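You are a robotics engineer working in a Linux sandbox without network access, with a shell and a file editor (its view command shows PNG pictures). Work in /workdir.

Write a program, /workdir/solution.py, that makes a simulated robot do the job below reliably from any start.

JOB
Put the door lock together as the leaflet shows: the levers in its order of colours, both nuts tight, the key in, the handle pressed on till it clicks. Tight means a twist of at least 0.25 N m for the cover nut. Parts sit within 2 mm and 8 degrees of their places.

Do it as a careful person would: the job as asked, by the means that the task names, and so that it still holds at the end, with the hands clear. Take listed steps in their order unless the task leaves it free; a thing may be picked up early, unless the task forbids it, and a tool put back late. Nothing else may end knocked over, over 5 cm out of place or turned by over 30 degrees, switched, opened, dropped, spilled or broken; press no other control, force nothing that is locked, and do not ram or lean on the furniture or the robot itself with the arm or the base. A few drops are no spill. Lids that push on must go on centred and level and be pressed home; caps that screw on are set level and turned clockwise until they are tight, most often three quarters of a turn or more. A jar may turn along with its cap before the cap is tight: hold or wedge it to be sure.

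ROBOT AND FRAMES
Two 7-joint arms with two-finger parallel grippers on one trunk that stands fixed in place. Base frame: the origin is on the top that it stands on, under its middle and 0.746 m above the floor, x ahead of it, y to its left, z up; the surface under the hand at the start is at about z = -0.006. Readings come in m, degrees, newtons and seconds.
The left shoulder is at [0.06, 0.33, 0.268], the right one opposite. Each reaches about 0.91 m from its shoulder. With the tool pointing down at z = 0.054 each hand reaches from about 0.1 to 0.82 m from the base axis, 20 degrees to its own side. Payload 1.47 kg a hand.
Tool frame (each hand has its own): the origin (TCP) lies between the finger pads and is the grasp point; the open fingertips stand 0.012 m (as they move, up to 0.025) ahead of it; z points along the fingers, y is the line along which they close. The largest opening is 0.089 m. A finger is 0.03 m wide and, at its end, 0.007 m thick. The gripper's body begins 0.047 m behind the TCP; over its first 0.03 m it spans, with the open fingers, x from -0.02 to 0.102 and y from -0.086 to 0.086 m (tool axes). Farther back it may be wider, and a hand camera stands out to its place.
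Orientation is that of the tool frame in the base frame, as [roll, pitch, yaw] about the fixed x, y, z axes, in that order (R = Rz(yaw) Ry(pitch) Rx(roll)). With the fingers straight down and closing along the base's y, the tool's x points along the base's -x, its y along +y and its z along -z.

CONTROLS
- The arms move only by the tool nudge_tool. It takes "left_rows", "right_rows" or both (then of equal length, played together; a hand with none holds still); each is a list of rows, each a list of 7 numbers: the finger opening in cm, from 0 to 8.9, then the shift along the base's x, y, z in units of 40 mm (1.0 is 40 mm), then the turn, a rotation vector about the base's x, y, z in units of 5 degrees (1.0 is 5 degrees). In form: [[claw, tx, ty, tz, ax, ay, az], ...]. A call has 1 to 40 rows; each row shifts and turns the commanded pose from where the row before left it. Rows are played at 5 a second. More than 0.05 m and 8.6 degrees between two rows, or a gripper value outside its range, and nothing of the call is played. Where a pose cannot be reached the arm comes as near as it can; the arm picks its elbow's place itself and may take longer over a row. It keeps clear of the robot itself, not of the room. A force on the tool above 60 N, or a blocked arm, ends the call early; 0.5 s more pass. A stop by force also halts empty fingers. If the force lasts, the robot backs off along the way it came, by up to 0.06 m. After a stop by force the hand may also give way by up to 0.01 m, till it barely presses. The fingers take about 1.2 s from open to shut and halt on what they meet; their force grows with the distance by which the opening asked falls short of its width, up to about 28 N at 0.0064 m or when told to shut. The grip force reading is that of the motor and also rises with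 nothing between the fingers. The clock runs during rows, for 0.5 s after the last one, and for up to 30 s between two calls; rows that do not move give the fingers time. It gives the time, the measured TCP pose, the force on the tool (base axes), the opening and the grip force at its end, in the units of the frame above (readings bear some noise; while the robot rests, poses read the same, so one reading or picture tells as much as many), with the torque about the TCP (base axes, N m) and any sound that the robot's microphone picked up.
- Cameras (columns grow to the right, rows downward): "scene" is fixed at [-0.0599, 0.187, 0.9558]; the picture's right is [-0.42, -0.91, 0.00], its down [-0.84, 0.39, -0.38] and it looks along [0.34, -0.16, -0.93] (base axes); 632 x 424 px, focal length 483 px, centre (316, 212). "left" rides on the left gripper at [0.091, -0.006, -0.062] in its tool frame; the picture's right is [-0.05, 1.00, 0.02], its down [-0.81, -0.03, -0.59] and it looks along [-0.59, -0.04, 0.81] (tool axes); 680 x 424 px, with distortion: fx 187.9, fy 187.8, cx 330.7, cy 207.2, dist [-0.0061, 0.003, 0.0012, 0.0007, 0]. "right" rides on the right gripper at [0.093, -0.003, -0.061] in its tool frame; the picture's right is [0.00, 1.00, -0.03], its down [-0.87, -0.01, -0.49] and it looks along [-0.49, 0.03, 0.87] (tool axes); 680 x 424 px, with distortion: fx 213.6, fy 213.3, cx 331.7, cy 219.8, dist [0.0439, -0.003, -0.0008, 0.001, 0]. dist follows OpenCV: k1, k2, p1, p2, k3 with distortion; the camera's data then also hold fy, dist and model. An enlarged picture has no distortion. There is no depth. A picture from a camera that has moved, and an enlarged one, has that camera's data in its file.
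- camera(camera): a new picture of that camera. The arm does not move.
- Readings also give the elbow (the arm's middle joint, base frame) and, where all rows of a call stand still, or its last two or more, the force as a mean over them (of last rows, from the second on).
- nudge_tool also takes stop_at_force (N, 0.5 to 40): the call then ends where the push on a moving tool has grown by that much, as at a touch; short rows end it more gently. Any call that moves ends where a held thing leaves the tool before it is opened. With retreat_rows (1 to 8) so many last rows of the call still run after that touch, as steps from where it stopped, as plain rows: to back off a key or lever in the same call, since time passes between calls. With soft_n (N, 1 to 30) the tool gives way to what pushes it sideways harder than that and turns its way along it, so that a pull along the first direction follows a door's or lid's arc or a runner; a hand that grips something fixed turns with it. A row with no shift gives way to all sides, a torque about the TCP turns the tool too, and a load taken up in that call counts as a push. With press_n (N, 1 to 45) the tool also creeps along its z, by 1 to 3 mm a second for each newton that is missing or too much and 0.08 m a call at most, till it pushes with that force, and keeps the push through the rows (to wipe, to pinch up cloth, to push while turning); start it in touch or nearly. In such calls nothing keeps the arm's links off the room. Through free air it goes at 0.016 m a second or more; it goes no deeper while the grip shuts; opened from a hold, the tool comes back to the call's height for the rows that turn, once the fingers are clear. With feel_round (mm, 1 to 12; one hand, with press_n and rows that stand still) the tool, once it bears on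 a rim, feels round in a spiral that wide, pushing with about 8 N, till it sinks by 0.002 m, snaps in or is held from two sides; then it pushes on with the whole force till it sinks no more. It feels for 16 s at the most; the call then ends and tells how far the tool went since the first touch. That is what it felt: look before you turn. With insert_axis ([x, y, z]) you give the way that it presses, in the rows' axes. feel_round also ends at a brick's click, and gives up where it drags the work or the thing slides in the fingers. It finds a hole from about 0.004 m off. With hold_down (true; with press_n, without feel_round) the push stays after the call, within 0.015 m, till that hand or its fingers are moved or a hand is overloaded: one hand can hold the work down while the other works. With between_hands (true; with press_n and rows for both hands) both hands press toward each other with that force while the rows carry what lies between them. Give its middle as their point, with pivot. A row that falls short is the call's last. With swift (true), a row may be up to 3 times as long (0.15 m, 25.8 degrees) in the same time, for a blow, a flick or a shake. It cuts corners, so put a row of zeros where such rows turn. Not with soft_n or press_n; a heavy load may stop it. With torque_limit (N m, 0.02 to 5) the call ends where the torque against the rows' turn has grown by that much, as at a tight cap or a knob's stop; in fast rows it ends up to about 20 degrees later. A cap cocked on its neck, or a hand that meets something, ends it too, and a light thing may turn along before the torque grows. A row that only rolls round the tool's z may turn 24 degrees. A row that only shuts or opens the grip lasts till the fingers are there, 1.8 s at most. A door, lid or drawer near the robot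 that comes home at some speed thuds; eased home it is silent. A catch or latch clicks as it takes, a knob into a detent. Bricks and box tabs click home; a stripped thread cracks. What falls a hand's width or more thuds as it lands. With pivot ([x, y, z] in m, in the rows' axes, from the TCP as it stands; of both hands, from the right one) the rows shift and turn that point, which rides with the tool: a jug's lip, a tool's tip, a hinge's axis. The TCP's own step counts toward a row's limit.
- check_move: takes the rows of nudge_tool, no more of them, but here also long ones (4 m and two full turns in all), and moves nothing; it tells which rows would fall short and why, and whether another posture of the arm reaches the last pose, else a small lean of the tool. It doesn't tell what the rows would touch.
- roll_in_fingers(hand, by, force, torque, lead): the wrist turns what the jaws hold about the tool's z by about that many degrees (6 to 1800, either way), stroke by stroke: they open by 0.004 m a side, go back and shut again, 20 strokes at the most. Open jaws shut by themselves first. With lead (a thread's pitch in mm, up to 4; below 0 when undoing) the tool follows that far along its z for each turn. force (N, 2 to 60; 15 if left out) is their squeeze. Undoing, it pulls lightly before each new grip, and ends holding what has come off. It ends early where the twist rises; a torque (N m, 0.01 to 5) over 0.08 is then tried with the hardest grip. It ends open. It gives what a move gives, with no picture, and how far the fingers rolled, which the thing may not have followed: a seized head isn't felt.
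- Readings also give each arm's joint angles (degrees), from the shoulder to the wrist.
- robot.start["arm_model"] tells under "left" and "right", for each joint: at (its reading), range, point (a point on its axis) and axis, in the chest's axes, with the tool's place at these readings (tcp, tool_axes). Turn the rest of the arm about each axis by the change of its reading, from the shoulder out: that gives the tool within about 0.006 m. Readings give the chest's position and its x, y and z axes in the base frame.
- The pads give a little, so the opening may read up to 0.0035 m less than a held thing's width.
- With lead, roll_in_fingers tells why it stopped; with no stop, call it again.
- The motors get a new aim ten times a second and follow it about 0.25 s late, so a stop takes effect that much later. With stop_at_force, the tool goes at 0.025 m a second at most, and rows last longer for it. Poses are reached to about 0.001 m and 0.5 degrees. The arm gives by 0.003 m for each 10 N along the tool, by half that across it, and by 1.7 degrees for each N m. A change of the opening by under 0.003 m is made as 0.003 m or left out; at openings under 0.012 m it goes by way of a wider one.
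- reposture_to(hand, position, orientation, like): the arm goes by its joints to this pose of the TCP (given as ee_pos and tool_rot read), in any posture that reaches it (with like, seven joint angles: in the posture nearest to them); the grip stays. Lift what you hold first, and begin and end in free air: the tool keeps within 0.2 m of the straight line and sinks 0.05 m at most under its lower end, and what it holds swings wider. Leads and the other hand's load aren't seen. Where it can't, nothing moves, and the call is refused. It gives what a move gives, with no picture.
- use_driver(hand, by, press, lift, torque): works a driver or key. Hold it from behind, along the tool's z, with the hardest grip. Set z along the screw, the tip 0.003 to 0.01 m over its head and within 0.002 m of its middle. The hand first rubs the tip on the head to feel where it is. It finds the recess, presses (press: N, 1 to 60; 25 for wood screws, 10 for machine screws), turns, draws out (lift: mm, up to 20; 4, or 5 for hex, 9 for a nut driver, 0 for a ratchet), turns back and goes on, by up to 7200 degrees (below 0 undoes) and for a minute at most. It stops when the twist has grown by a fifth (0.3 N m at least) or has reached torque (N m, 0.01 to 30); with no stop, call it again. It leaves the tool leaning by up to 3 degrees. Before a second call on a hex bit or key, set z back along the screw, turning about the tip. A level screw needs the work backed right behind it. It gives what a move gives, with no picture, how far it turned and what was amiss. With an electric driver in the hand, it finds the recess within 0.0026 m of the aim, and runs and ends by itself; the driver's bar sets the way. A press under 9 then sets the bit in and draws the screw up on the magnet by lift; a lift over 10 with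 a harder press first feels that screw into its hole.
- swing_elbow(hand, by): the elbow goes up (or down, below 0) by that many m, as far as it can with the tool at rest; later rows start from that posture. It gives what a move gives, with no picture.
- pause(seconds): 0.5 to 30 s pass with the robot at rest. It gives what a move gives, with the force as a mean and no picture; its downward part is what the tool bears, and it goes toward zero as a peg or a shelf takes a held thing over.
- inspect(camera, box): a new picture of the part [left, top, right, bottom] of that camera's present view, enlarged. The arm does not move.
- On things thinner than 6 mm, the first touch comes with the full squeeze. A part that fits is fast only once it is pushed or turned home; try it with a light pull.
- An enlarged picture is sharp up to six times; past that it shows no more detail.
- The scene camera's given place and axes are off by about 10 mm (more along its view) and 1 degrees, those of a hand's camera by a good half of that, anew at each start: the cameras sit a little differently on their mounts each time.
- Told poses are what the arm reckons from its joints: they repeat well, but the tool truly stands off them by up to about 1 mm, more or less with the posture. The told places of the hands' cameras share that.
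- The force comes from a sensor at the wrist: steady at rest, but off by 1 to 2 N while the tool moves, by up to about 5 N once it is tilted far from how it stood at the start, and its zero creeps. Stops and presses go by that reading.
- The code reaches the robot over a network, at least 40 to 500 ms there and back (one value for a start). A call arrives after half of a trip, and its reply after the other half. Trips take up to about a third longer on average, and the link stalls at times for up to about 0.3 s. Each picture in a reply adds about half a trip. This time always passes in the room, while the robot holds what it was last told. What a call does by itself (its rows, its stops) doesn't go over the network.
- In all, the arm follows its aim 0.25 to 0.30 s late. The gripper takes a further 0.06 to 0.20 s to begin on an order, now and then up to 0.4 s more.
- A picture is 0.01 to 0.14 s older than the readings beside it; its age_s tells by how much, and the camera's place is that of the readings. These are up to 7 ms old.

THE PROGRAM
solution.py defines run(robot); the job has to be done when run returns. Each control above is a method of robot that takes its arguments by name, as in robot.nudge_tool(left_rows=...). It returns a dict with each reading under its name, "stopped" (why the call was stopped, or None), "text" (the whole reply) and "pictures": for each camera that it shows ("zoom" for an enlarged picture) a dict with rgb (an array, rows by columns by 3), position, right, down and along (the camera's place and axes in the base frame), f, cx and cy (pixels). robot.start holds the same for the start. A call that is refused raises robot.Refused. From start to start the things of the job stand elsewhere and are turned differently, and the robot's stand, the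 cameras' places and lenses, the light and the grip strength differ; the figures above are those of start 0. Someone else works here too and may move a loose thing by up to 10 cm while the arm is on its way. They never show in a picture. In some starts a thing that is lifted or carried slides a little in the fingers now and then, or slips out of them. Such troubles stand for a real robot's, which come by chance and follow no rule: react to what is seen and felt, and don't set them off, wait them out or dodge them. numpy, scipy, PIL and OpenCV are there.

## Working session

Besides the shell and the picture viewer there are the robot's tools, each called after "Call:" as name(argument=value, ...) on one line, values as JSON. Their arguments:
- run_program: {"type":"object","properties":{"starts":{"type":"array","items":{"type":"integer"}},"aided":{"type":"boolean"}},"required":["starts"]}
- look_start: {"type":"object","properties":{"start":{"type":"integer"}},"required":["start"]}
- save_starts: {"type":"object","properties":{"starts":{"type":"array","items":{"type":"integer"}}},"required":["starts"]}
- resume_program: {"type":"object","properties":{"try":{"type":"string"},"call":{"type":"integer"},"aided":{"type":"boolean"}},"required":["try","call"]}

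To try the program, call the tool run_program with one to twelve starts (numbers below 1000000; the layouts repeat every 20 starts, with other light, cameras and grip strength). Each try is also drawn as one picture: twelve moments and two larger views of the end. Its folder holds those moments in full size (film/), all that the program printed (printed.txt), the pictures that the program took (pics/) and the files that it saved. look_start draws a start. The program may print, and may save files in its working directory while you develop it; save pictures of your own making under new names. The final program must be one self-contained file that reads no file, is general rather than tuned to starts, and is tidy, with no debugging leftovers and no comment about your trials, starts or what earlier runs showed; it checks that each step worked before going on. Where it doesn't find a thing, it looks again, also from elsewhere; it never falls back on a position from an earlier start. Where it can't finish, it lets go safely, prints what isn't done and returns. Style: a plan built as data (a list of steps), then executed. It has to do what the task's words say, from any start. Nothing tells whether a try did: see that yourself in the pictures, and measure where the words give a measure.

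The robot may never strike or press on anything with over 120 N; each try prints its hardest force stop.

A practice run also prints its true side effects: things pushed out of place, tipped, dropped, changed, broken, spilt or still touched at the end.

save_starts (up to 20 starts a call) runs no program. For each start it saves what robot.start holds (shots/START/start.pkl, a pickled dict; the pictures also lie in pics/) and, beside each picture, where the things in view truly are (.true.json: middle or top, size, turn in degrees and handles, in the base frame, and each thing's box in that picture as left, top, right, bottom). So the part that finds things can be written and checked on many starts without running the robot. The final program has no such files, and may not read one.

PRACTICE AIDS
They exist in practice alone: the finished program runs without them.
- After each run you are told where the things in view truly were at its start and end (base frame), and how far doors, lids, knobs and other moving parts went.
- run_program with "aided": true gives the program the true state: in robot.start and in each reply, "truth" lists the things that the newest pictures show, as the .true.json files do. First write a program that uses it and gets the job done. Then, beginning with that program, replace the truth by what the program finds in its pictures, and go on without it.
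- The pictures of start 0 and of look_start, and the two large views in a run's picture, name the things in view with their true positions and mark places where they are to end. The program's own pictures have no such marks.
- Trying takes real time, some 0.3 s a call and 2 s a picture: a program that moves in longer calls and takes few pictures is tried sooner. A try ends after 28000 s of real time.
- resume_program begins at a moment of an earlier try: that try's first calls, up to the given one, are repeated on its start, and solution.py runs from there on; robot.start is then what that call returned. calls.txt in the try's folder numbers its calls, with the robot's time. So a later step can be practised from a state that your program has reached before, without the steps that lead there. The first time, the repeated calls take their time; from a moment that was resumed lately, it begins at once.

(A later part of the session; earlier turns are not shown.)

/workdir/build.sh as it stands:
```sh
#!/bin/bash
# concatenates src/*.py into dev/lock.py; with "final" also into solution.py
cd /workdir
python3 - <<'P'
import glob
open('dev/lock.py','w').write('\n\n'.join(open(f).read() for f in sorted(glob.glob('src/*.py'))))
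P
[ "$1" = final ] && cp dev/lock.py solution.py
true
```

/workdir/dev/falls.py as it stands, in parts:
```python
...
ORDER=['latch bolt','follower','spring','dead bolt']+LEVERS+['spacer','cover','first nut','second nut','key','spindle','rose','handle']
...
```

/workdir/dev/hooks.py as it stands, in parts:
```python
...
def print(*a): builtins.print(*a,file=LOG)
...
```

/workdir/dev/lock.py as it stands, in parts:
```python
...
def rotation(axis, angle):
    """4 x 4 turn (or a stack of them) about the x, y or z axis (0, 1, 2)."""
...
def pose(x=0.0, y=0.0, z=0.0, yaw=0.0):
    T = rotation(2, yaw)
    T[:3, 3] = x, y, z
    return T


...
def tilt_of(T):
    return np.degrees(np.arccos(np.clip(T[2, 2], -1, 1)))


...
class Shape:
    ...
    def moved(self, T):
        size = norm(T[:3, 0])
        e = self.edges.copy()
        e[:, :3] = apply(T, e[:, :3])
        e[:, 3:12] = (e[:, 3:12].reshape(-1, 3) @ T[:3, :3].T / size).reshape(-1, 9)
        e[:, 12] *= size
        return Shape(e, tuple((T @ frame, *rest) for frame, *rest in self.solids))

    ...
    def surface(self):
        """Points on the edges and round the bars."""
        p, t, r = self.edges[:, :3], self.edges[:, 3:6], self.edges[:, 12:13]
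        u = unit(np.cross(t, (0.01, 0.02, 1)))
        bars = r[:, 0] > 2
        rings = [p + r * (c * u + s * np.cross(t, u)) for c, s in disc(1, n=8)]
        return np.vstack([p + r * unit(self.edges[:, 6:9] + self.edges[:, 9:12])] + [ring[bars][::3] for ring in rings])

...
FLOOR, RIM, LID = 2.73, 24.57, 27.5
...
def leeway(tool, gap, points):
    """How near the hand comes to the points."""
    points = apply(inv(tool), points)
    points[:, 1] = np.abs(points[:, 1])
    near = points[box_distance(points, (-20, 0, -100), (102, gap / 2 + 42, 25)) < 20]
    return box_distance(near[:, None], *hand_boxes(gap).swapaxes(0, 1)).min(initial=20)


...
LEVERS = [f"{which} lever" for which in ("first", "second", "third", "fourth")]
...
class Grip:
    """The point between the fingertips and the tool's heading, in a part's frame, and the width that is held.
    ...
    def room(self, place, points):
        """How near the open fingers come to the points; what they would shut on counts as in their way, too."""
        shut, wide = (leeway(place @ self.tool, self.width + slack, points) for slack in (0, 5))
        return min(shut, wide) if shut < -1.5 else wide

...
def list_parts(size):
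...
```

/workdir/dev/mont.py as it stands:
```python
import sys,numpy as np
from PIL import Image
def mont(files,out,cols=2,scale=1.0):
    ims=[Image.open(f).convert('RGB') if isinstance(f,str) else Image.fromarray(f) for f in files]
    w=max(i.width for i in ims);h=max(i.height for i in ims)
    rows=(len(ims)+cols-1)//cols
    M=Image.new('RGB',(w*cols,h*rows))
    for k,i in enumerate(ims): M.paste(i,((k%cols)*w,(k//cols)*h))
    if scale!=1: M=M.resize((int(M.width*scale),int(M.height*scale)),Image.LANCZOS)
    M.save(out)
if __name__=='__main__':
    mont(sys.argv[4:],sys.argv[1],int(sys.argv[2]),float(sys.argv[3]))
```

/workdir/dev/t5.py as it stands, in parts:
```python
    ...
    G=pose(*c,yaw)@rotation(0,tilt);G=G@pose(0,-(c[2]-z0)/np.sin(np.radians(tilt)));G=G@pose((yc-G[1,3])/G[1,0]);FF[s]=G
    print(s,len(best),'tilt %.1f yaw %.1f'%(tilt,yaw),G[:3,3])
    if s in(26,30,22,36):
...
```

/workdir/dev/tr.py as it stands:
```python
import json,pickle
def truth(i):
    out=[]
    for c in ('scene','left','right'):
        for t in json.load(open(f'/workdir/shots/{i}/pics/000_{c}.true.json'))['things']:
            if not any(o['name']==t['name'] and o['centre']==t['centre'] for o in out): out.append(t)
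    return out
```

```bash
cd /workdir; cat src/65_*.py
```

```text
# ---------------------------------------------------------------- finding things on the bench

SURVEY_X, SURVEY_HEIGHT = 330.0, 400.0
GLIMPSED, FOUND, CONFIRMED, CERTAIN = 0.3, 0.4, 0.46, 0.58
ASKEW = 0.06
LEDGES = 0, 8, 16, 24, 32
STRAY = 320.0


class Defeat(Exception):
    """The job cannot be finished."""


def overhead(x, y, z, yaws=range(0, 360, 30)):
    """Camera poses that look straight down; at yaw 0 the hand is on the camera's left."""
    return [pose(x, y, z, yaw + 180) @ DOWN for yaw in yaws]


def around(point, reach):
    return np.array([(*corner, 0) for corner in rectangle(-reach, reach, -reach, reach)]) + point


class Bench:
    """The two arms, and what is known of the things on the table."""

    def __init__(self, robot):
        self.room, self.size, self.parts, self.views = Room(), 1.0, list_parts(1.0), []
        readings = dict(robot.start)
        left, right = self.arms = [Arm(robot, hand, readings, self.room) for hand in HANDS]
        left.other, right.other = right, left
        centres, radii, _ = arm_spheres(right.hand, right.joints)
        self.room.right = min(self.room.right, (centres[:, 1] - radii).min())

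    @property
    def case(self):
        return self.parts["case"]

    @property
    def stand(self):
        return self.parts["stand"]

    @property
    def loose(self):
        return [part for part in self.parts.values() if not part.lost and part.fitted is None]

    def assembly(self, but=None):
        """The case with what is in it so far, in the case's frame."""
        return sum((part.shape.moved(part.fitted).weighted(0.5) for part in self.parts.values()
                    if part.fitted is not None and part is not but), self.case.shape)

    def surroundings(self, but=None):
        """All things other than one."""
        shapes = [part.shape.moved(part.place) for part in self.loose if part not in (but, self.case)]
        return sum(shapes, self.assembly(but).moved(self.case.place))

    def look_of(self, part, place=None):
        """What shows of a thing: the case with its contents, and a shaft as far as it stands out of the stand."""
        if part.socketed and self.berthed(part, place):
            return part.shape.stressed(STAND_TOP - part.rest, 0)
        return self.assembly() if part is self.case else part.shape

    def berth(self, part):
        return self.stand.place @ pose(*part.berth[:2], part.rest)

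    def expected(self, part):
        """Where a part was last, or should wait; None if it may lie anywhere."""
        if part.place is not None:
            return apply(part.place, part.shape.middle)[:2]
        return self.berth(part)[:2, 3] if part.berth else None

    def berthed(self, part, place):
        """Whether a place is the one on the stand where a part waits."""
        if not part.berth or place is None or self.stand.place is None:
            return False
        off = inv(self.berth(part)) @ place
        return norm(off[:2, 3]) < part.berth[2] + 3 and abs(off[2, 3]) < 6 and tilt_of(off) < 15

    def socket(self, part):
        """The hole in the stand or in the lock that a part stands in, if any."""
        holes = (self.berth(part), self.case.place @ part.seat) if part.socketed and tilt_of(part.place) < 15 else ()
        return next((part.nearest(hole, part.place) for hole in holes if norm((hole - part.place)[:3, 3]) < 9), None)

    def vacancies(self, part, grip):
        """Poses in which a gripped part can be laid on the table where it, or one not much smaller, has lain."""
        for yaw in range(0, 360 if grip.spare else part.period or 1, 90):
            T = pose(yaw=yaw) @ part.laid(grip.frame)
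            extent = part.shape.moved(T).extent
            for other in self.parts.values():
                gone = other.home is not None and (other is part or other.fitted is not None)
                if gone and np.all((extent - other.shape.extent)[:2] < 32):
                    yield other.home @ T

    def place_of(self, thing):
        return thing.place if thing.fitted is None else self.case.place @ thing.fitted

    def beside(self, thing, points):
        """How far points are beside a thing, seen from above."""
        edges = thing.shape.edges[:, :2]
        return box_distance(apply(inv(self.place_of(thing)), points)[..., :2], edges.min(0), edges.max(0))

    def colour_fits(self, part, T, views):
        """Whether a labelled part shows the right colour; its brass back glares, or is like the yellow one's face."""
        label = apply(T, LEVER_LABEL)
        shown = colour_of(max(views, key=lambda view: view.merit(label).sum()).colours(label))
        if part.colour is None or tilt_of(T) < 90:
            return part.colour in (None, shown)
        taken = [self.place_of(other) for other in self.parts.values() if other.colour == "yellow" and not other.lost]
        return shown in ("yellow", None) and all(norm(apply(T - place, part.shape.middle)) > 8 for place in taken)

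    def accept(self, part):
        """Counts a part as fitted if it lies in its seat; tells whether it does."""
        if part.fitted is None and part.seated(inv(self.case.place) @ part.place):
            part.fitted = inv(self.case.place) @ part.place
        return part.fitted is not None

    def note(self, part, place):
        for other in self.parts.values():
            if part is self.stand and self.berthed(other, other.place):
                other.place = place @ inv(part.place) @ other.place
        if part.coiled:
            roll = rotation(0, np.degrees(np.arctan2(*place[2, 1:3])))
            part.shape, place = part.shape.moved(roll), place @ inv(roll)
        if part.grips and not part.rest and not part.tried:
            part.home = pose(*apply(place, part.shape.middle)[:2], self.room.table, yaw_of(place))
        part.place, part.lost = place, False

    def visit(self, cameras):
        """Brings the hand that gets there most easily to one of the camera poses."""
        options = [(*self.room.best_posture(arm.hand, camera @ inv(arm.mount)), arm)
                   for camera in cameras for arm in self.arms if arm.part is None]
        options = [(cost + norm(q - arm.joints) / 300, q, arm) for cost, q, arm in options if cost < np.inf]
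        for _, q, arm in sorted(options, key=lambda option: option[0])[:4]:
            with contextlib.suppress(Setback):
                arm.travel(q)
                arm.grip(WIDE_OPEN)
                arm.calibrate()
                return arm
        raise Setback("no camera gets to where it should look")

    def hover(self, point, height):
        """Brings a camera over a point, or else part of the way there from the case."""
        for x, y in np.linspace(point[:2], self.case.place[:2, 3], 5)[:3]:
            with contextlib.suppress(Setback):
                return self.visit(overhead(x, y, self.room.table + height))
        raise Setback("no camera gets to where it should look")

    def sweep(self, x, y, yaws):
        """Pictures of a strip across the table, if a camera gets over it."""
        with contextlib.suppress(Setback):
            arm = self.visit(overhead(x, y, SURVEY_HEIGHT, yaws))
            for across, along in itertools.product(((-340, 20), (-20, 340)), ((-300, -50), (-70, 180))):
                tile = [(*corner, SURVEY_HEIGHT) for corner in rectangle(*across, *along)]
                self.views.append(arm.look(apply(arm.tool @ arm.mount, tile), 1.0))

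    def close_chart(self, point, reach, cell, views):
        """A chart of the table round a point; fresh pictures of it are added to the views."""
        point = np.r_[point[:2], self.room.table + 20]
        arm = self.hover(point, 300)
        views += [arm.look(around(corner, 0.6 * reach), 1.0) for corner in around(point, reach / 2)]
        return Chart(views, point - reach, point + reach, cell)

    def may_lie(self, part, points):
        """Which points a part may lie at: not far off, not on its twin, nor on other things unless it was disturbed."""
        sheet, *corners = self.room.blocks["leaflet"]
        free = (self.room.distance(points) > -60) & (box_distance(apply(inv(sheet), points), *corners) > 3)
        if self.expected(part) is not None:
            free &= norm(points[..., :2] - self.expected(part)) < STRAY
        for other in self.parts.values():
            twin = not part.colour and np.array_equal(other.shape.edges, part.shape.edges)
            if other is not part and not other.lost and (twin or other.fitted is None and not part.disturbed):
                free &= self.beside(other, points) > 2
        return free

    def sightings(self, part, chart, count=6):
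        """What looks like a part on a chart, the likeliest first."""
        found = []
        if part.berth and not self.stand.lost:
            berth = self.berth(part)
            found += chart.candidates(self.look_of(part, berth), berth[2, 3], yaw_of(berth) + np.array([-45, 45]),
                                      count + 2, lambda points: norm(points - berth[:3, 3]) < part.berth[2])
        rests = [(UP, height) for height in {0, part.rest} if not part.berth]
        if part.fallen:
            rests = itertools.product(part.attitudes, LEDGES)
        for attitude, height in rests:
            shape, yaws = self.look_of(part).moved(attitude), (0, 360 if abs(attitude[2, 2]) < 0.9 else part.period)
            found += [replace(f, pose=f.pose @ attitude) for f in chart.candidates(
                shape, self.room.table + height, yaws, count, lambda points: self.may_lie(part, points))]
        return ranked(found)

    def find(self, part, chart):
        for found in self.sightings(part, chart):
            if found.score > (FOUND if part.berth else CONFIRMED) and self.colour_fits(part, found.pose, chart.views):
                return self.note(part, found.pose)

    def judged(self, part, found, views):
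        """A fit, marked down if the part would be in the table or hover over it, or shows the wrong colour."""
        points = apply(found.pose, part.shape.surface())
        height = points[:, 2].min() - self.room.table
        borne = any(not thing.lost and self.beside(thing, points).min() < 0 for thing in (self.case, self.stand))
        doubt = 0.3 * (height < -3) + 0.15 * (not borne and height > 3 + (0 if part.berth else part.rest))
        return replace(found, score=(found.score / part.clarity - doubt) * self.colour_fits(part, found.pose, views))

    def circle(self, point, reach):
        """Pictures of the place round a point from three sides."""
        return [self.hover(spot, 235).look(around(point, reach), 1.0) for spot in disc(65, *point[:2], 3)]

    def examine(self, part, point):
        """The best fit of a part at a point, level or askew."""
        reach, slack = norm(part.shape.extent) / 2 + 8, (3, 3, 4, part.wobble, part.wobble, 4)
        views, fits = self.circle(point, reach), []
        for view in views:
            fits += self.sightings(part, Chart([view], point - reach, point + reach, reach / 60), 1)[:4]
        fits = ranked(match(self.look_of(part, f.pose), f.pose, views, slack) for f in fits)
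        if part.fallen:
            for level in {round(tilt_of(f.pose) / 90): f for f in fits[::-1]}.values():
                askew = match(part.shape, level.pose, views, (3, 3, 4, 8, 8, 4), (0, 0, 6, 16, 16, 0))
                fits.append(replace(askew, score=askew.score - ASKEW))
        return ranked(self.judged(part, found, views) for found in fits)[0]

    def rummage(self, part, spot):
        """The best fit of a part that lies at any angle on other things, not in them: from afar, then from close by."""
        def judge(found):
            sunk = things.holds(apply(pose(z=1.5) @ found.pose, part.shape.surface())).mean()
            return self.judged(part, replace(found, score=found.score - ASKEW - sunk), views)

        point, things = np.r_[spot, self.room.table + 15], self.surroundings(part)
        for reach in (100, norm(part.shape.extent) / 2 + 8):
            views = self.circle(point, reach)
            best = tumbled_fits(part.shape, part.tumbles, views, point, reach, judge)[0]
            point = apply(best.pose, part.shape.middle)
        return best

    def finds(self, part, spot, views, examined):
        """The fits of a part at the likeliest points round a spot that have not been examined yet."""
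        def promise(found):
            return found.score - norm(apply(found.pose, part.shape.middle)[:2] - spot) / 1500

        chart, limit = self.close_chart(spot, 180, 1.0, views), len(examined) + 3
        for found in sorted(self.sightings(part, chart), key=promise, reverse=True):
            point = apply(found.pose, part.shape.middle)
            new = len(examined) < limit and all(norm((point - other)[:2]) > 12 for other in examined)
            if new and found.score > GLIMPSED and self.colour_fits(part, found.pose, views):
                examined.append(point)
                yield self.examine(part, point)
        if part.fallen:
            yield self.rummage(part, spot)

    def seek(self, part):
        """Looks for a lost part, round where it is expected and in the case, and then all over the bench."""
        last, case, views, examined, best = self.expected(part), self.expected(self.case), [], [], Fit(None)
        if last is None:
            spots = [(x, case[1] + y) for y in (-130, 130, 400, -400) for x in (440, 190)]
        else:
            spots = [last] * (1 if part.disturbed else 2) + [case] * int(25 < norm(case - last) < STRAY)
            spots += list(disc(130, *last, 5))
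        for spot, enough in zip(spots, CONFIRMED + np.linspace(0.05, -0.01, len(spots))):
            with contextlib.suppress(Setback):
                for found in self.finds(part, spot, views, examined):
                    best = ranked([best, found])[0]
                    if best.score > CERTAIN:
                        break
            if best.score > enough:
                self.note(part, best.pose)
                return self.fence()
            part.disturbed = True
        if part.place is None or not part.grips:
            raise Defeat(f"the {part.name} is nowhere to be found")
        part.place = None
        return self.seek(part)

    def fence(self):
        """Keeps the arms from whatever stands to the left of this job's things, and from the wall to their right."""
        left = max(apply(part.place, part.shape.middle)[1] for part in self.parts.values() if not part.lost)
        sheet, low, high = UNSEEN_LEAFLET
        self.room.blocks["other leaflet"] = sheet, low, (-left - 70, *high[1:])
        self.room.blocks["other job"] = pose(), (130, left + 70, -50), (700, 1200, self.room.table + CLUTTER)


def find_case(bench):
    """Finds the case; seen from several heights, it tells the parts' size and the table's height."""
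    room, shape = bench.room, draw_case()
    shift = len(bench.views)
    for y, yaw in ((250, 180), (20, 0), (-190, 0)):
        bench.sweep(SURVEY_X - shift, y - 2 * shift, [yaw])
    chart = Chart(bench.views, (10, -800), (640, 540), 2.5)
    rough = chart.candidates(shape, room.table, height_slack=6, stretch=0.03)[0]
    if rough.score < GLIMPSED:
        raise Setback("the case is not to be found")
    x, y, room.table = rough.pose[:3, 3]
    room.right = min(room.right, y - 100)
    lows = [pose(x, y, room.table + 85, yaw) @ pose(-15) @ DOWN for yaw in range(0, 360, 30)]
    cost, q, arm, low = min(((*room.best_posture(arm.hand, pose(z=120) @ low, low), arm, low)
                             for arm in bench.arms for low in lows), key=lambda option: option[0])
    if cost == np.inf:
        raise Setback("the case is out of reach")
    arm.travel(q)
    arm.calibrate()
    found, eyes, rays = rough, [], []
    for height in (120, 80, 40, 0):
        arm.move(pose(z=height) @ low)
        view = arm.look(apply(rough.pose, shape.sample(200)))
        for reach in (6, 3):
            found = match(shape.scaled(rough.size), found.pose, [view], (4, 4, 4, 0.5, 0.5, 2), (8, 8, 8, 0, 0, 0),
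                          reach=reach, sure=0.6)
        if found.score < CONFIRMED:
            raise Setback("the case is not where it was seen")
        eyes.append(view.camera[:3, 3])
        rays.append(found.pose[:3, 3] - eyes[-1])
    spread = rays - np.mean(rays, axis=0)
    stretch = -np.sum(spread * eyes) / np.sum(spread ** 2)
    if (eyes + stretch * np.array(rays)).std(0).max() > 1.5:
        raise Setback("the case moved while it was measured")
    x, y, room.table = eyes[-1] + stretch * rays[-1]
    bench.size = stretch * rough.size
    bench.parts = list_parts(bench.size)
    bench.note(bench.case, pose(x, y, room.table, yaw_of(found.pose)))
    arm.rise()
    if y < -100:
        bench.sweep(SURVEY_X, max(room.right + 60, y - 220), [0])


def find_leaflet(bench, y):
    """Looks for the leaflet from in front of it; gives the arm that looks, and the sheet's pose and size."""
    arm = bench.visit([pose(320, y, 380, -90) @ rotation(0, 48) @ DOWN @ pose(yaw=roll)
                       for roll in (0, 30, 150, 180, 210, 330)])
    views = [arm.look(apply(arm.tool @ arm.mount, around((x, 0, 400), 200)), 1.0) for x in (-160, 160)]
    chart, room, fits = Chart(bench.views + views, (400, y - 400), (760, y + 400), 2.5), bench.room, []
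    for size in np.arange(0.8, 1.2, 0.02):
        sheet = draw_leaflet().scaled(size)
        for guess in chart.search(Shape(sheet.edges[sheet.edges[:, 2] < 175 * size]), room.table, (-120, -60), 2):
            found = fit(sheet, guess, views, (4, 4, 1, 0.3, 0.3, 2), 8, 0.01)
            fits.append(replace(found, size=size * found.size))
    best = max(fits, key=lambda found: found.score * min(found.seen, 500))
    if best.score < 0.62:
        raise Setback("the leaflet is not to be found")
    sheet = best.pose @ LEAFLET_SLOPE
    room.blocks["leaflet"] = sheet, best.size * np.array([-222, 0, -300]), best.size * np.array([222, 322, 0])
    room.back = apply(sheet, (0, 322 * best.size, 0))[0] + 20
    return arm, sheet, best.size


def read_leaflet(bench):
    """Reads the order of the levers' colours from the leaflet's panels, from as many places as it takes."""
    order = [None] * len(LEVERS)
    for shift in (0, 60, -60, 150, -150):
        with contextlib.suppress(Setback):
            arm, sheet, size = find_leaflet(bench, bench.case.place[1, 3] + shift)
            for k, label in enumerate(LEAFLET_LABELS):
                patch = apply(sheet, size * np.vstack([around((*label, 0), reach) for reach in (0.5, 1, 1.5, 2, 2.5)]))
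                order[k] = colour_of(arm.look(patch).colours(patch)) or order[k]
            if set(order) == set(LEVER_HUES):
                for name, colour in zip(LEVERS, order):
                    bench.parts[name].colour = colour
                return
    raise Defeat("the leaflet's colours cannot be read")


def find_parts(bench):
    y = bench.case.place[1, 3]
    chart = Chart(bench.views, (10, y - 520), (640, y + 520))
    for part in bench.parts.values():
        if part.lost and not part.berth:
            bench.find(part, chart)
    bench.fence()
    bench.room.right = min(bench.room.right, bench.surroundings().edges[:, 1].min() - 130)
    if bench.stand.lost:
        bench.seek(bench.stand)
    chart = bench.close_chart(apply(bench.stand.place, (0, 10, 0)), 125, 0.7, [])
    for part in bench.parts.values():
        if part is bench.stand or part.berth:
            bench.find(part, chart)
        if part.lost:
            bench.seek(part)
```

```bash
cd /workdir/dev; cat falls.py; ls -lt *.py | head -20; cat ../src/30_*.py | sed -n 1,110p
```

```text
"""dev: drops rough models of the parts (from my own measurements) over the case -> falls.pkl"""
import mujoco,pickle,sys
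from lock import *
def B(x0,x1,y0,y1,z0,z1,yaw=0): return ('box',[(x1-x0)/2,(y1-y0)/2,(z1-z0)/2],pose(yaw=yaw)@pose((x0+x1)/2,(y0+y1)/2,(z0+z1)/2))
def C(r,z0,z1,x=0,y=0): return ('cylinder',[r,(z1-z0)/2],pose(x,y,(z0+z1)/2))
def Post(r,z0,z1,x,y): return ('capsule',[r,(z1-z0-r)/2],pose(x,y,(z0+z1-r)/2))
def M(T,G): return [(t,s,T@p) for t,s,p in G]
def Ring(a,b,z0,z1,x=0,y=0,n=12): return M(pose(x,y),[B(a,b*np.cos(np.pi/n),-b*np.sin(np.pi/n),b*np.sin(np.pi/n),z0,z1,k*360/n) for k in range(n)])
G={}
G['case']=[B(-72.5,72.5,-50.3,50.3,-5,FLOOR),B(-72.5,70,-50.3,-47.6,0,RIM),B(-72.5,70,47.6,50.3,0,RIM),B(-72.5,-69.8,-50,50,0,RIM)]+[B(*o,0,t) for *o,t in ((69.94,72.5,-50.3,-26.98,RIM),(69.94,72.5,3.61,19.53,RIM),(69.94,72.5,42.46,50.3,RIM),(-5.43,3.92,31.2,35,12.12),(-5.43,3.92,42.37,46.3,12.12),(22.95,27.04,19.54,32.58,20.62),(30.16,53.25,16.7,19.9,12.47),(30.16,53.25,32.5,34.9,12.47),(30.16,53.25,19.9,32.5,8.42))]+Ring(9.9,12.8,0,8.3,*HUB)+[C(6.76,0,6.87,*KEYWAY),Post(2.92,0,24.4,*PIVOT),Post(1.92,0,17.1,-42.51,30.02)]+[g for s in STUDS for g in(C(4.26,0,RIM,*s),Post(2.93,0,39.45,*s))]
G['latch bolt']=[B(0,18,-10.25,10.25,0,18.8),B(6.76,12.47,-13.24,13.24,0,18.8),B(18,24,-1,10.25,0,18.8),B(24,29.6,7,10.25,0,18.8),B(-117.6,0,5.04,10.25,0,7.5),B(-117.6,-112.35,-5.6,5.04,0,12.3)]
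G['dead bolt']=[B(0,33.5,-14.56,14.56,0,19.1),B(-25,0,-11.5,11.5,0,3.45),B(-47.8,-25,-5.8,11.5,0,3.45),B(-72.5,-45,-9.6,-3.5,0,3.45),B(-72.5,-47.8,3.5,11.5,0,3.45),B(-72.5,-65.4,-3.5,3.5,0,3.45),Post(2.25,3,19.5,*STUMP)]
G['follower']=[C(9.16,0,24.75),B(-3.78,3.78,8.5,25.1,6.2,12.45)]
G['spring']=M(rotation(1,90),[C(5.6,-13.5,13.5)])
for n in LEVERS: G[n]=[B(*o,0,2.75) for o in((-7.6,-3.6,-7,7),(-3.6,52,3.6,12),(-3.6,15,-12,-3.6),(3.6,27,-9.5,3.6),(27,40,-9.5,-5.2),(38,52,-12.4,-3.5),(44.7,53,-3.5,3.6),(33.5,37.2,-5.2,3.6))]
G['spacer']=Ring(3.3,7.78,0,5.6)
G['cover']=[B(-72.5,72.5,-50.3,50.3,0,2.93),B(-8.63,24,-13.38,1.75,2.93,12.1)]
for n in('first nut','second nut'): G[n]=[C(6.7,0,8.2),C(11.35,8.2,19)]
G['key']=[C(2.86,0,50),B(-1.3,1.3,-10,-2,5.5,17)]+M(pose(z=61.2)@rotation(1,90),[C(12.13,-2.3,2.3)])
G['spindle']=[B(-3.84,3.84,-3.84,3.84,0,56.7)]
G['rose']=Ring(6,20.3,0,7.8)
G['handle']=[C(9.25,0,42)]+M(pose(z=44.75)@rotation(1,-90),[C(8.9,0,107.15)])
ORDER=['latch bolt','follower','spring','dead bolt']+LEVERS+['spacer','cover','first nut','second nut','key','spindle','rose','handle']
def xml(G): return ''.join('<geom type="%s" size="%s" pos="%s" quat="%s"/>'%(t,*(' '.join('%.6f'%x for x in v) for v in(np.array(s)/1e3,p[:3,3]/1e3,np.roll(Rotation.from_matrix(p[:3,:3]).as_quat(),1)))) for t,s,p in G)
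PARTS=list_parts(1.0)
def model(name):
    fixed=G['case']+[g for n in ORDER[:ORDER.index(name)] for g in M(pose(z=-THREAD*('nut' in n))@PARTS[n].seat,G[n])]
    return mujoco.MjModel.from_xml_string('<mujoco><option timestep="0.0005" cone="elliptic"/><default><geom friction="0.3 .002 .0001" condim="6" density="8000" solref=".004 .7"/></default><worldbody><geom type="plane" size="1 1 1" friction=".6 .002 .0002"/>%s<body><freejoint/>%s</body></worldbody></mujoco>'%(xml(fixed),xml(G[name])))
if __name__=='__main__':
  rng=np.random.default_rng(1);out={}
  for name in ORDER:
    if name in('cover','second lever','third lever','second nut'): continue
    m=model(name);d=mujoco.MjData(m);P=PARTS[name];out[name]=[]
    for k in range(60):
        mujoco.mj_resetData(m,d);r=rng.uniform(5,70);u=disc(1,n=360)[rng.integers(360)];g=P.grips[0].frame
        T=pose(*r*u,105-P.seat[2,3])@P.seat@g@twist((0,0,0,*rng.normal(0,6,2),rng.normal(0,r/2)))@inv(g)
        d.qpos[:]=np.r_[T[:3,3]/1e3,np.roll(Rotation.from_matrix(T[:3,:3]).as_quat(),1)];d.qvel[:]=np.r_[-u*rng.uniform(0,.1),0,rng.normal(0,2,3)]
        mujoco.mj_step(m,d,4000)
        T=pose(*d.qpos[:3]*1e3);T[:3,:3]=Rotation.from_quat(np.roll(d.qpos[3:],-1)).as_matrix();out[name].append(T)
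    off=[min(np.degrees(np.arccos(np.clip((A[2,:3]@L[2,:3]),-1,1))) for A in P.attitudes for L in P.alike(T)) if name!='spring' else abs(np.degrees(np.arcsin(T[2,0]))) for T in out[name]]
    print(name,'seated',sum(P.seated(T) for T in out[name]),'off attitude <5,<15,<25,<35,<50,more',np.histogram(off,(0,5,15,25,35,50,181))[0],flush=True)
  pickle.dump(out,open('falls.pkl','wb'))
-rw-r--r-- 1 agent agent    672 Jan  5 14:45 t70.py
-rw-r--r-- 1 agent agent    538 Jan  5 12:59 t62.py
-rw-r--r-- 1 agent agent 121147 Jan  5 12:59 lock.py
-rw-r--r-- 1 agent agent    913 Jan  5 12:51 t63.py
-rw-r--r-- 1 agent agent    924 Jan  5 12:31 t61.py
-rw-r--r-- 1 agent agent   1230 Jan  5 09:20 t60.py
-rw-r--r-- 1 agent agent   1397 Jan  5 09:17 t59.py
-rw-r--r-- 1 agent agent    735 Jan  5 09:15 t59a.py
-rw-r--r-- 1 agent agent    586 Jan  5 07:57 t58.py
-rw-r--r-- 1 agent agent   6765 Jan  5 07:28 e58.py
-rw-r--r-- 1 agent agent   9507 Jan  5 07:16 hooks.py
-rw-r--r-- 1 agent agent   3778 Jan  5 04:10 ld.py
-rw-r--r-- 1 agent agent   2123 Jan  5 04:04 t57.py
-rw-r--r-- 1 agent agent    964 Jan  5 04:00 t56.py
-rw-r--r-- 1 agent agent   2039 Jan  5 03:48 t55.py
-rw-r--r-- 1 agent agent   1383 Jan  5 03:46 t54.py
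-rw-r--r-- 1 agent agent   1245 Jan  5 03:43 t53.py
-rw-r--r-- 1 agent agent   1017 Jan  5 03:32 t52.py
-rw-r--r-- 1 agent agent   4379 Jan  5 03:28 falls.py
-rw-r--r-- 1 agent agent    668 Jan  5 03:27 t51.py
# ---------------------------------------------------------------- drawings of things

EDGE_SPACING = 1.0


@dataclass
class Shape:
    """Edges are rows of point, tangent, the two face normals, rounding radius and weight.

    Solids are upright prisms (frame, outline segments, bottom, top) that hide what lies behind them.
    """
    edges: np.ndarray = field(default_factory=lambda: np.zeros((0, 14)))
    solids: tuple = ()

    def __add__(self, other):
        return Shape(np.vstack([self.edges, other.edges]), self.solids + other.solids)

    def moved(self, T):
        size = norm(T[:3, 0])
        e = self.edges.copy()
        e[:, :3] = apply(T, e[:, :3])
        e[:, 3:12] = (e[:, 3:12].reshape(-1, 3) @ T[:3, :3].T / size).reshape(-1, 9)
        e[:, 12] *= size
        return Shape(e, tuple((T @ frame, *rest) for frame, *rest in self.solids))

    def scaled(self, size):
        return self.moved(np.diag([size, size, size, 1.0]))

    def weighted(self, weight):
        return Shape(self.edges * np.r_[np.ones(13), weight] if weight else self.edges[:0], self.solids)

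    def stressed(self, height, weight):
        """The same with another weight on the edges below a height."""
        low = self.edges[:, 2] < height
        return Shape(self.edges[~low], self.solids) + Shape(self.edges[low]).weighted(weight)

    @property
    def middle(self):
        return (self.edges[:, :3].min(0) + self.edges[:, :3].max(0)) / 2

    @property
    def extent(self):
        return np.ptp(self.surface(), axis=0)

    def sample(self, count):
        return self.edges[np.linspace(0, len(self.edges) - 1, count).astype(int), :3]

    def surface(self):
        """Points on the edges and round the bars."""
        p, t, r = self.edges[:, :3], self.edges[:, 3:6], self.edges[:, 12:13]
        u = unit(np.cross(t, (0.01, 0.02, 1)))
        bars = r[:, 0] > 2
        rings = [p + r * (c * u + s * np.cross(t, u)) for c, s in disc(1, n=8)]
        return np.vstack([p + r * unit(self.edges[:, 6:9] + self.edges[:, 9:12])] + [ring[bars][::3] for ring in rings])

    def hides(self, points, eye, skip=0.5):
        """Which points have a solid between them and the eye, not counting the first `skip` mm."""
        hidden = np.zeros(len(points), bool)
        start = (skip / norm(eye - points))[:, None]
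        for frame, segments, bottom, top in self.solids:
            p = apply(inv(frame), points)
            d = apply(inv(frame), eye) - p + 1e-9
            corners = np.c_[[segments.min((0, 1)), segments.max((0, 1))], [bottom, top]]
            spans = np.sort((corners[:, None] - p) / d, axis=0)
            near = ~hidden & (np.maximum(spans[0].max(1), start[:, 0]) <= np.minimum(spans[1].min(1), 1))
            p, d, t0 = p[near], d[near], start[near]
            a, e = segments[:, 0], segments[:, 1] - segments[:, 0]
            wx, wy = a[:, 0] - p[:, :1], a[:, 1] - p[:, 1:2]
            det = d[:, :1] * e[:, 1] - d[:, 1:2] * e[:, 0] + 1e-12
            t, u = (wx * e[:, 1] - wy * e[:, 0]) / det, (wx * d[:, 1:2] - wy * d[:, :1]) / det
            crosses = (u >= 0) & (u < 1)
            enter, leave = np.maximum(spans[0][near, 2:], t0), spans[1][near, 2:]
            hidden[near] = (crosses & (t > enter) & (t < leave)).any(1) | ((crosses & (t > enter)).sum(1) % 2 == 1)
        return hidden

    def holds(self, points):
        """Which points lie inside a solid."""
        return self.hides(points, points + (0, 0, 0.01), 0)

    def outline(self, eye):
        """Points, tangents and weights of the edges that show from the eye."""
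        e = self.edges
        p, t, a, b, r = e[:, :3], e[:, 3:6], e[:, 6:9], e[:, 9:12], e[:, 12]
        view = unit(eye - p)
        faces = ((a * view).sum(1) > 0).astype(int) + ((b * view).sum(1) > 0)
        faces[(faces == 2) & (r > 5)] = 0
        faces[norm(a) == 0] = 1
        out = unit(np.cross(t, view))
        out[(out * (a + b)).sum(1) < 0] *= -1
        p = p + r[:, None] * np.where(faces[:, None] == 2, unit(a + b), out)
        weight = e[:, 13] * np.where((faces == 2) & (r > 0.2), 0.35, 1) * norm(np.cross(t, view))
        keep = np.flatnonzero(faces)
        keep = keep[~self.hides(p[keep], eye, 0.5 + 2.5 * np.minimum(r[keep], 1))]
        return p[keep], t[keep], weight[keep]


def edge_rows(points, tangent, a, b, radius=0.0, weight=1.0):
    columns = [np.broadcast_to(c, np.shape(points)) for c in (points, tangent, a, b)]
    return Shape(np.c_[np.hstack(columns), np.tile([radius, weight], (len(points), 1))])


def line(start, end, a, b, radius=0.0, spacing=EDGE_SPACING):
    """A straight edge between two faces with the normals a and b; a long one counts less for its length."""
    start, end, a, b = (np.asarray(v, float) for v in (start, end, a, b))
    n = max(int(norm(end - start) / spacing - 0.437), 1)
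    points = np.linspace(start, end, n + 2)[1:-1] - radius * (a + b) / (1 + a @ b)
    return edge_rows(points, unit(end - start), a, b, radius, min(1, (20 / n) ** 0.6))


def rod(start, end, radius):
```

```bash
cd /workdir/runs; for d in 04[4-9]* 05[0568]* 06[05]*; do [ -f $d/log.txt ] && awk -v d=$d '/^== /{tag=$3" "$4} /left the tool/&&/^   #/{printf "%s %s %s %s\n", d, tag, $4, substr($0,index($0,"["),22); f=1} /LOOSE/&&f{print "      ",$0; f=0}' $d/log.txt; done | cut -c1-150
```

```text
044_start78 third lever nudge [152.7  30.   51.7] g0
044_start88 first lever nudge [ 192.2 -168.1  121.9]
          LOOSE first lever [-152.02   -3.34    8.47   -0.32   -0.02    3.09]
044_start88 first lever nudge [ 193.3 -167.1   42.7]
046_start104 latch bolt nudge [342.7 -63.9  69.6] g0
          LOOSE latch bolt [-2.14  0.1  -0.18  0.25  0.27 -0.1 ]
046_start104 latch bolt nudge [340.6 -61.3 116.1] g0
          LOOSE latch bolt [-6.35 -0.03 11.18 23.91 -4.77 -1.8 ]
046_start104 first lever nudge [210.2 256.1 119.1] g0
046_start106 follower call nudge [485.9 204.8  77.2] g0
          LOOSE follower [-121.77  285.64   19.93 -151.19  -96.9    -0.13]
046_start116 second nut nudge [ 212.5 -391.7   66.1]
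          LOOSE key [ 0.02 -0.02  0.02  5.3   0.03 -0.64]
048_start37 first nut nudge [458.1 368.6  25.1] g0
          LOOSE first nut [-208.78 -363.44  -27.31   -3.6   -60.08   -6.26]
050_start104 second lever repos [312.2 105.1 156.4] g0
          LOOSE second lever [-139.51 -104.68  -10.01   -0.1     0.37  105.7 ]
050_start104 second lever nudge [454. 228.  61.] g0.0 
          LOOSE second lever [-155.38  189.01  -12.01   -0.17   -0.25 -170.64]
050_start105 follower call nudge [207.5 380.6  44. ] g0
          LOOSE follower [-281.9  -115.53   -3.78   -0.14    0.01  -27.96]
050_start105 second lever repos [326.8 188.3 155.5] g0
          LOOSE second lever [-130.88   63.96   -8.19   -6.75    0.35 -100.45]
050_start109 dead bolt nudge [343.5  76.   75. ] g0
          LOOSE dead bolt [ -88.22  117.58   -2.82    0.18    0.37 -139.45]
056_start110 follower call repos [181.4 255.  139.8] g0
          LOOSE follower [-125.19 -231.38    5.19 -110.04   14.1   104.83]
056_start110 follower call repos [351.9 -24.1 305.8] g0
056_start113 first lever repos [348.7  91.4 124.8] g0
          LOOSE first lever [  32.71   18.61    0.42    0.17   -0.07 -120.99]
056_start127 latch bolt nudge [ 371.6 -400.6   79.9]
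          LOOSE latch bolt [  2.75 106.1   -1.26   0.8    1.74  -8.08]
058_start110 dead bolt nudge [450.1 -16.7  70.9] g1
          LOOSE dead bolt [-173.    184.32   -4.73   -0.1     0.03   22.66]
058_start110 second lever repos [219.5 -45.1 128.8] g0
          LOOSE second lever [-26.41 -33.53  10.59  94.34  -0.36   1.12]
058_start110 second lever nudge [208.9  -7.3  44.5] g0
          LOOSE second lever [-30.49 -31.51   5.9   90.83   0.24  -0.03]
058_start113 first lever nudge [360.2 276.3  70.8] g0
          LOOSE first lever [-119.33   55.94    9.83    0.03   -0.24  176.49]
058_start113 first nut nudge [363.8 124.2  85.2] g0
          LOOSE first nut [  8.22  30.3    9.56 179.6    8.28  -0.17]
058_start117 follower call repos [297.  302.4 153.9] g0
          LOOSE follower [-259.74  -60.96    5.92  -58.54  -71.97  -42.21]
058_start117 fourth lever nudge [336.6 264.9 123.1] g0
          LOOSE fourth lever [-204.9    41.42    0.09   -0.14   -0.    179.93]
058_start117 fourth lever repos [341.3 161.  131.9] g0
          LOOSE fourth lever [-132.97   24.92  -13.8     0.09   -0.03  110.95]
058_start119 second lever nudge [269.1  21.5 142. ] g0
          LOOSE second lever [ -41.46  -50.8    -6.91 -162.66   77.08   -0.03]
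060_start155 follower call repos [154.2 202.8 195.6] g0
          LOOSE follower [-170.3  -217.76   10.35  -25.53   86.66    6.6 ]
065_start143 third lever repos [278.7  41.9 135.8] g0
          LOOSE third lever [-53.45 -28.87  14.83  -9.78  20.34  36.88]
065_start143 fourth lever repos [351.8  65.2 128.7] g0
          LOOSE fourth lever [-97.03  19.09 -11.12 -16.18   8.99 -87.61]
065_start143 fourth lever nudge [300.3 130.7  32.7] g0
          LOOSE fourth lever [-95.1   15.1  -12.37 -10.78   6.45 -85.45]
065_start143 fourth lever repos [278.6   3.2 131.6] g0
          LOOSE fourth lever [   5.56  -18.22    2.71 -179.96    0.48    0.25]
065_start143 fourth lever nudge [249.3  33.9  56. ] g0
          LOOSE fourth lever [ 67.72  77.67   0.39  -0.28 140.79 110.05]
065_start144 first lever nudge [210.3 256.1 120. ] g0
          LOOSE first lever [-203.93  -60.1     8.08    0.09   -0.14 -170.98]
065_start144 third lever repos [301.3 -21.7 125.5] g0
          LOOSE third lever [  2.75 -24.97  -6.02  -0.04  -0.16   1.68]
065_start145 follower call repos [319.3 144.5 150.1] g0
          LOOSE follower [-45.9  -40.18   6.24  -3.22 -90.26  15.53]
065_start160 handle call nudge [ 428.5 -258.7  115.5]
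          LOOSE handle [359.56 -40.65 -15.42   0.04   0.1  -50.74]
```

```bash
cd /workdir; ./build.sh; cd dev; export OMP_NUM_THREADS=1; cat > t71.py <<'E'
from ld import *
from falls import ORDER
P=list_parts(1.0)
def things(name): return sum((P[n].shape.moved(P[n].seat) for n in ORDER[:ORDER.index(name)]),P['case'].shape)
def tipped(end):
    x0=end-53.15
    if x0+22>10.9: return pose(x0,-35.2,6.87)
    if end<11: return pose(x0,-35.2,FLOOR)
    a=np.degrees(np.arctan2(4.14,10.74-(x0-7.6)))
    return pose(x0-7.6,-35.2,FLOOR)@rotation(1,-a)@pose(7.6)
for name in LEVERS:
    pts=things(name).surface();p=P[name]
    print(name)
    for end in (46,42,40,38,36,34,32,28,24,20,16,12,8):
        T=tipped(end)
        old=max((g.room(T,pts),g.lean,g.width) for g in p.leaning_grips if tilt_of(T@g.frame)<70)
        G=[Grip(pose(22.8,0,.2,h+dy),60.75,lean,b) for h in(90,-90) for dy in (0,) for lean in (10,15,20,25,30) for b in (-2,-1,0,1,2,3,4)]
        new=max((g.room(T,pts),g.lean,g.beside) for g in G)
        new3=max((leeway(T@g.tool,g.width+3,pts),g.lean,g.beside) for g in G)
        print(end,'tilt %.1f'%tilt_of(T),np.array(old),np.array(new),np.array(new3))
E
python t71.py
```

```text
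first lever
46 tilt 0.0 [ -2.71 -45.    24.9 ] [-7.11 10.   -2.  ] [-7.11 10.   -2.  ]
42 tilt 8.0 [ -2.65 -45.    24.9 ] [-3.75 20.    4.  ] [-2.9 25.   1. ]
40 tilt 7.5 [ -2.38 -20.    60.75] [-2.18 20.    3.  ] [-2.18 20.    3.  ]
38 tilt 7.0 [ -1.55 -20.    60.75] [-1.55 10.    4.  ] [-0.73 10.    4.  ]
36 tilt 6.7 [-0.37 15.   60.75] [-0.22 10.    4.  ] [-0.09 15.    2.  ]
34 tilt 6.3 [ 0.73  1.   60.75] [ 0.73 15.    1.  ] [ 0.86 10.    0.  ]
32 tilt 6.0 [ -1.09 -20.    60.75] [-1.09 20.    2.  ] [-0.32 25.   -2.  ]
28 tilt 5.4 [ -1.87 -20.    60.75] [-1.8 30.  -2. ] [-1.4 30.  -2. ]
24 tilt 5.0 [ -1.73 -20.    60.75] [-1.37 30.   -2.  ] [-1.33 30.   -2.  ]
20 tilt 4.6 [-0.45 15.   60.75] [-0.15 25.   -2.  ] [ 0.55 20.    0.  ]
16 tilt 4.3 [ 0.92 15.   60.75] [ 1.31 10.    3.  ] [ 1.03 10.   -1.  ]
12 tilt 4.0 [-0.14 -1.   60.75] [-0.14 15.   -2.  ] [ 0.62 10.    3.  ]
8 tilt 0.0 [-3.51 28.   60.75] [-3.36 30.    1.  ] [-2.84 20.   -1.  ]
second lever
46 tilt 0.0 [ -2.71 -45.    24.9 ] [-7.11 10.   -2.  ] [-7.11 10.   -2.  ]
42 tilt 8.0 [ -2.65 -45.    24.9 ] [-3.75 20.    4.  ] [-2.9 25.   1. ]
40 tilt 7.5 [ -2.38 -20.    60.75] [-2.18 20.    3.  ] [-2.18 20.    3.  ]
38 tilt 7.0 [ -1.55 -20.    60.75] [-1.55 10.    4.  ] [-0.73 10.    4.  ]
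36 tilt 6.7 [-0.37 15.   60.75] [-0.22 10.    4.  ] [-0.09 15.    2.  ]
34 tilt 6.3 [ 0.73  1.   60.75] [ 0.73 15.    1.  ] [ 0.86 10.    0.  ]
32 tilt 6.0 [ -1.09 -20.    60.75] [-1.09 20.    2.  ] [-0.32 25.   -2.  ]
28 tilt 5.4 [ -1.87 -20.    60.75] [-1.8 30.  -2. ] [-1.4 30.  -2. ]
24 tilt 5.0 [ -1.73 -20.    60.75] [-1.37 30.   -2.  ] [-1.33 30.   -2.  ]
20 tilt 4.6 [-0.45 15.   60.75] [-0.15 25.   -2.  ] [ 0.55 20.    0.  ]
16 tilt 4.3 [ 0.92 15.   60.75] [ 1.31 10.    3.  ] [ 1.03 10.   -1.  ]
12 tilt 4.0 [-0.14 -1.   60.75] [-0.14 15.   -2.  ] [ 0.62 10.    3.  ]
8 tilt 0.0 [-3.51 28.   60.75] [-3.36 30.    1.  ] [-2.84 20.   -1.  ]
third lever
46 tilt 0.0 [ -2.71 -45.    24.9 ] [-7.11 10.   -2.  ] [-7.11 10.   -2.  ]
42 tilt 8.0 [ -2.65 -45.    24.9 ] [-3.75 20.    4.  ] [-2.9 25.   1. ]
40 tilt 7.5 [ -2.38 -20.    60.75] [-2.18 20.    3.  ] [-2.18 20.    3.  ]
38 tilt 7.0 [ -1.55 -20.    60.75] [-1.55 10.    4.  ] [-0.73 10.    4.  ]
36 tilt 6.7 [-0.37 15.   60.75] [-0.22 10.    4.  ] [-0.09 15.    2.  ]
34 tilt 6.3 [ 0.71 15.   60.75] [ 0.73 15.    1.  ] [ 0.86 20.   -1.  ]
32 tilt 6.0 [ -1.09 -20.    60.75] [-1.09 20.    2.  ] [-0.32 25.   -2.  ]
28 tilt 5.4 [ -1.87 -20.    60.75] [-1.8 30.  -2. ] [-1.4 30.  -2. ]
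24 tilt 5.0 [ -1.73 -20.    60.75] [-1.37 30.   -2.  ] [-1.33 30.   -2.  ]
20 tilt 4.6 [-0.45 15.   60.75] [-0.15 25.   -2.  ] [ 0.55 20.    0.  ]
16 tilt 4.3 [ 0.92 15.   60.75] [ 1.24 15.   -2.  ] [ 0.85 15.   -2.  ]
12 tilt 4.0 [-0.14 15.   60.75] [-0.14 15.   -2.  ] [ 0.02 15.    3.  ]
8 tilt 0.0 [-3.51 28.   60.75] [-3.36 30.    1.  ] [-2.84 30.   -1.  ]
fourth lever
46 tilt 0.0 [ -2.71 -45.    24.9 ] [-7.11 10.   -2.  ] [-7.11 10.   -2.  ]
42 tilt 8.0 [ -2.72 -45.    24.9 ] [-3.75 20.    4.  ] [-2.9 25.   1. ]
40 tilt 7.5 [ -2.38 -20.    60.75] [-2.18 20.    3.  ] [-2.18 20.    3.  ]
38 tilt 7.0 [ -1.55 -20.    60.75] [-1.55 10.    4.  ] [-0.73 10.    4.  ]
36 tilt 6.7 [-0.37 15.   60.75] [-0.29 15.    3.  ] [-0.09 25.   -2.  ]
34 tilt 6.3 [ 0.03 15.   60.75] [ 0.41 20.    0.  ] [-0.06 25.   -2.  ]
32 tilt 6.0 [ -1.09 -20.    60.75] [-1.09 20.    2.  ] [-0.34 25.   -1.  ]
28 tilt 5.4 [ -1.87 -20.    60.75] [-1.8 30.  -2. ] [-1.4 30.  -2. ]
24 tilt 5.0 [ -1.73 -20.    60.75] [-1.37 30.   -2.  ] [-1.33 30.   -2.  ]
20 tilt 4.6 [-0.45 15.   60.75] [-0.15 25.   -2.  ] [ 0.55 20.    0.  ]
16 tilt 4.3 [-0.29 15.   60.75] [ 0.79 20.    0.  ] [ 0.45 25.   -2.  ]
12 tilt 4.0 [ -0.87 -20.    60.75] [-0.87 20.    2.  ] [-0.49 25.   -1.  ]
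8 tilt 0.0 [-3.51 28.   60.75] [-3.36 30.    1.  ] [-2.84 30.   -1.  ]
```

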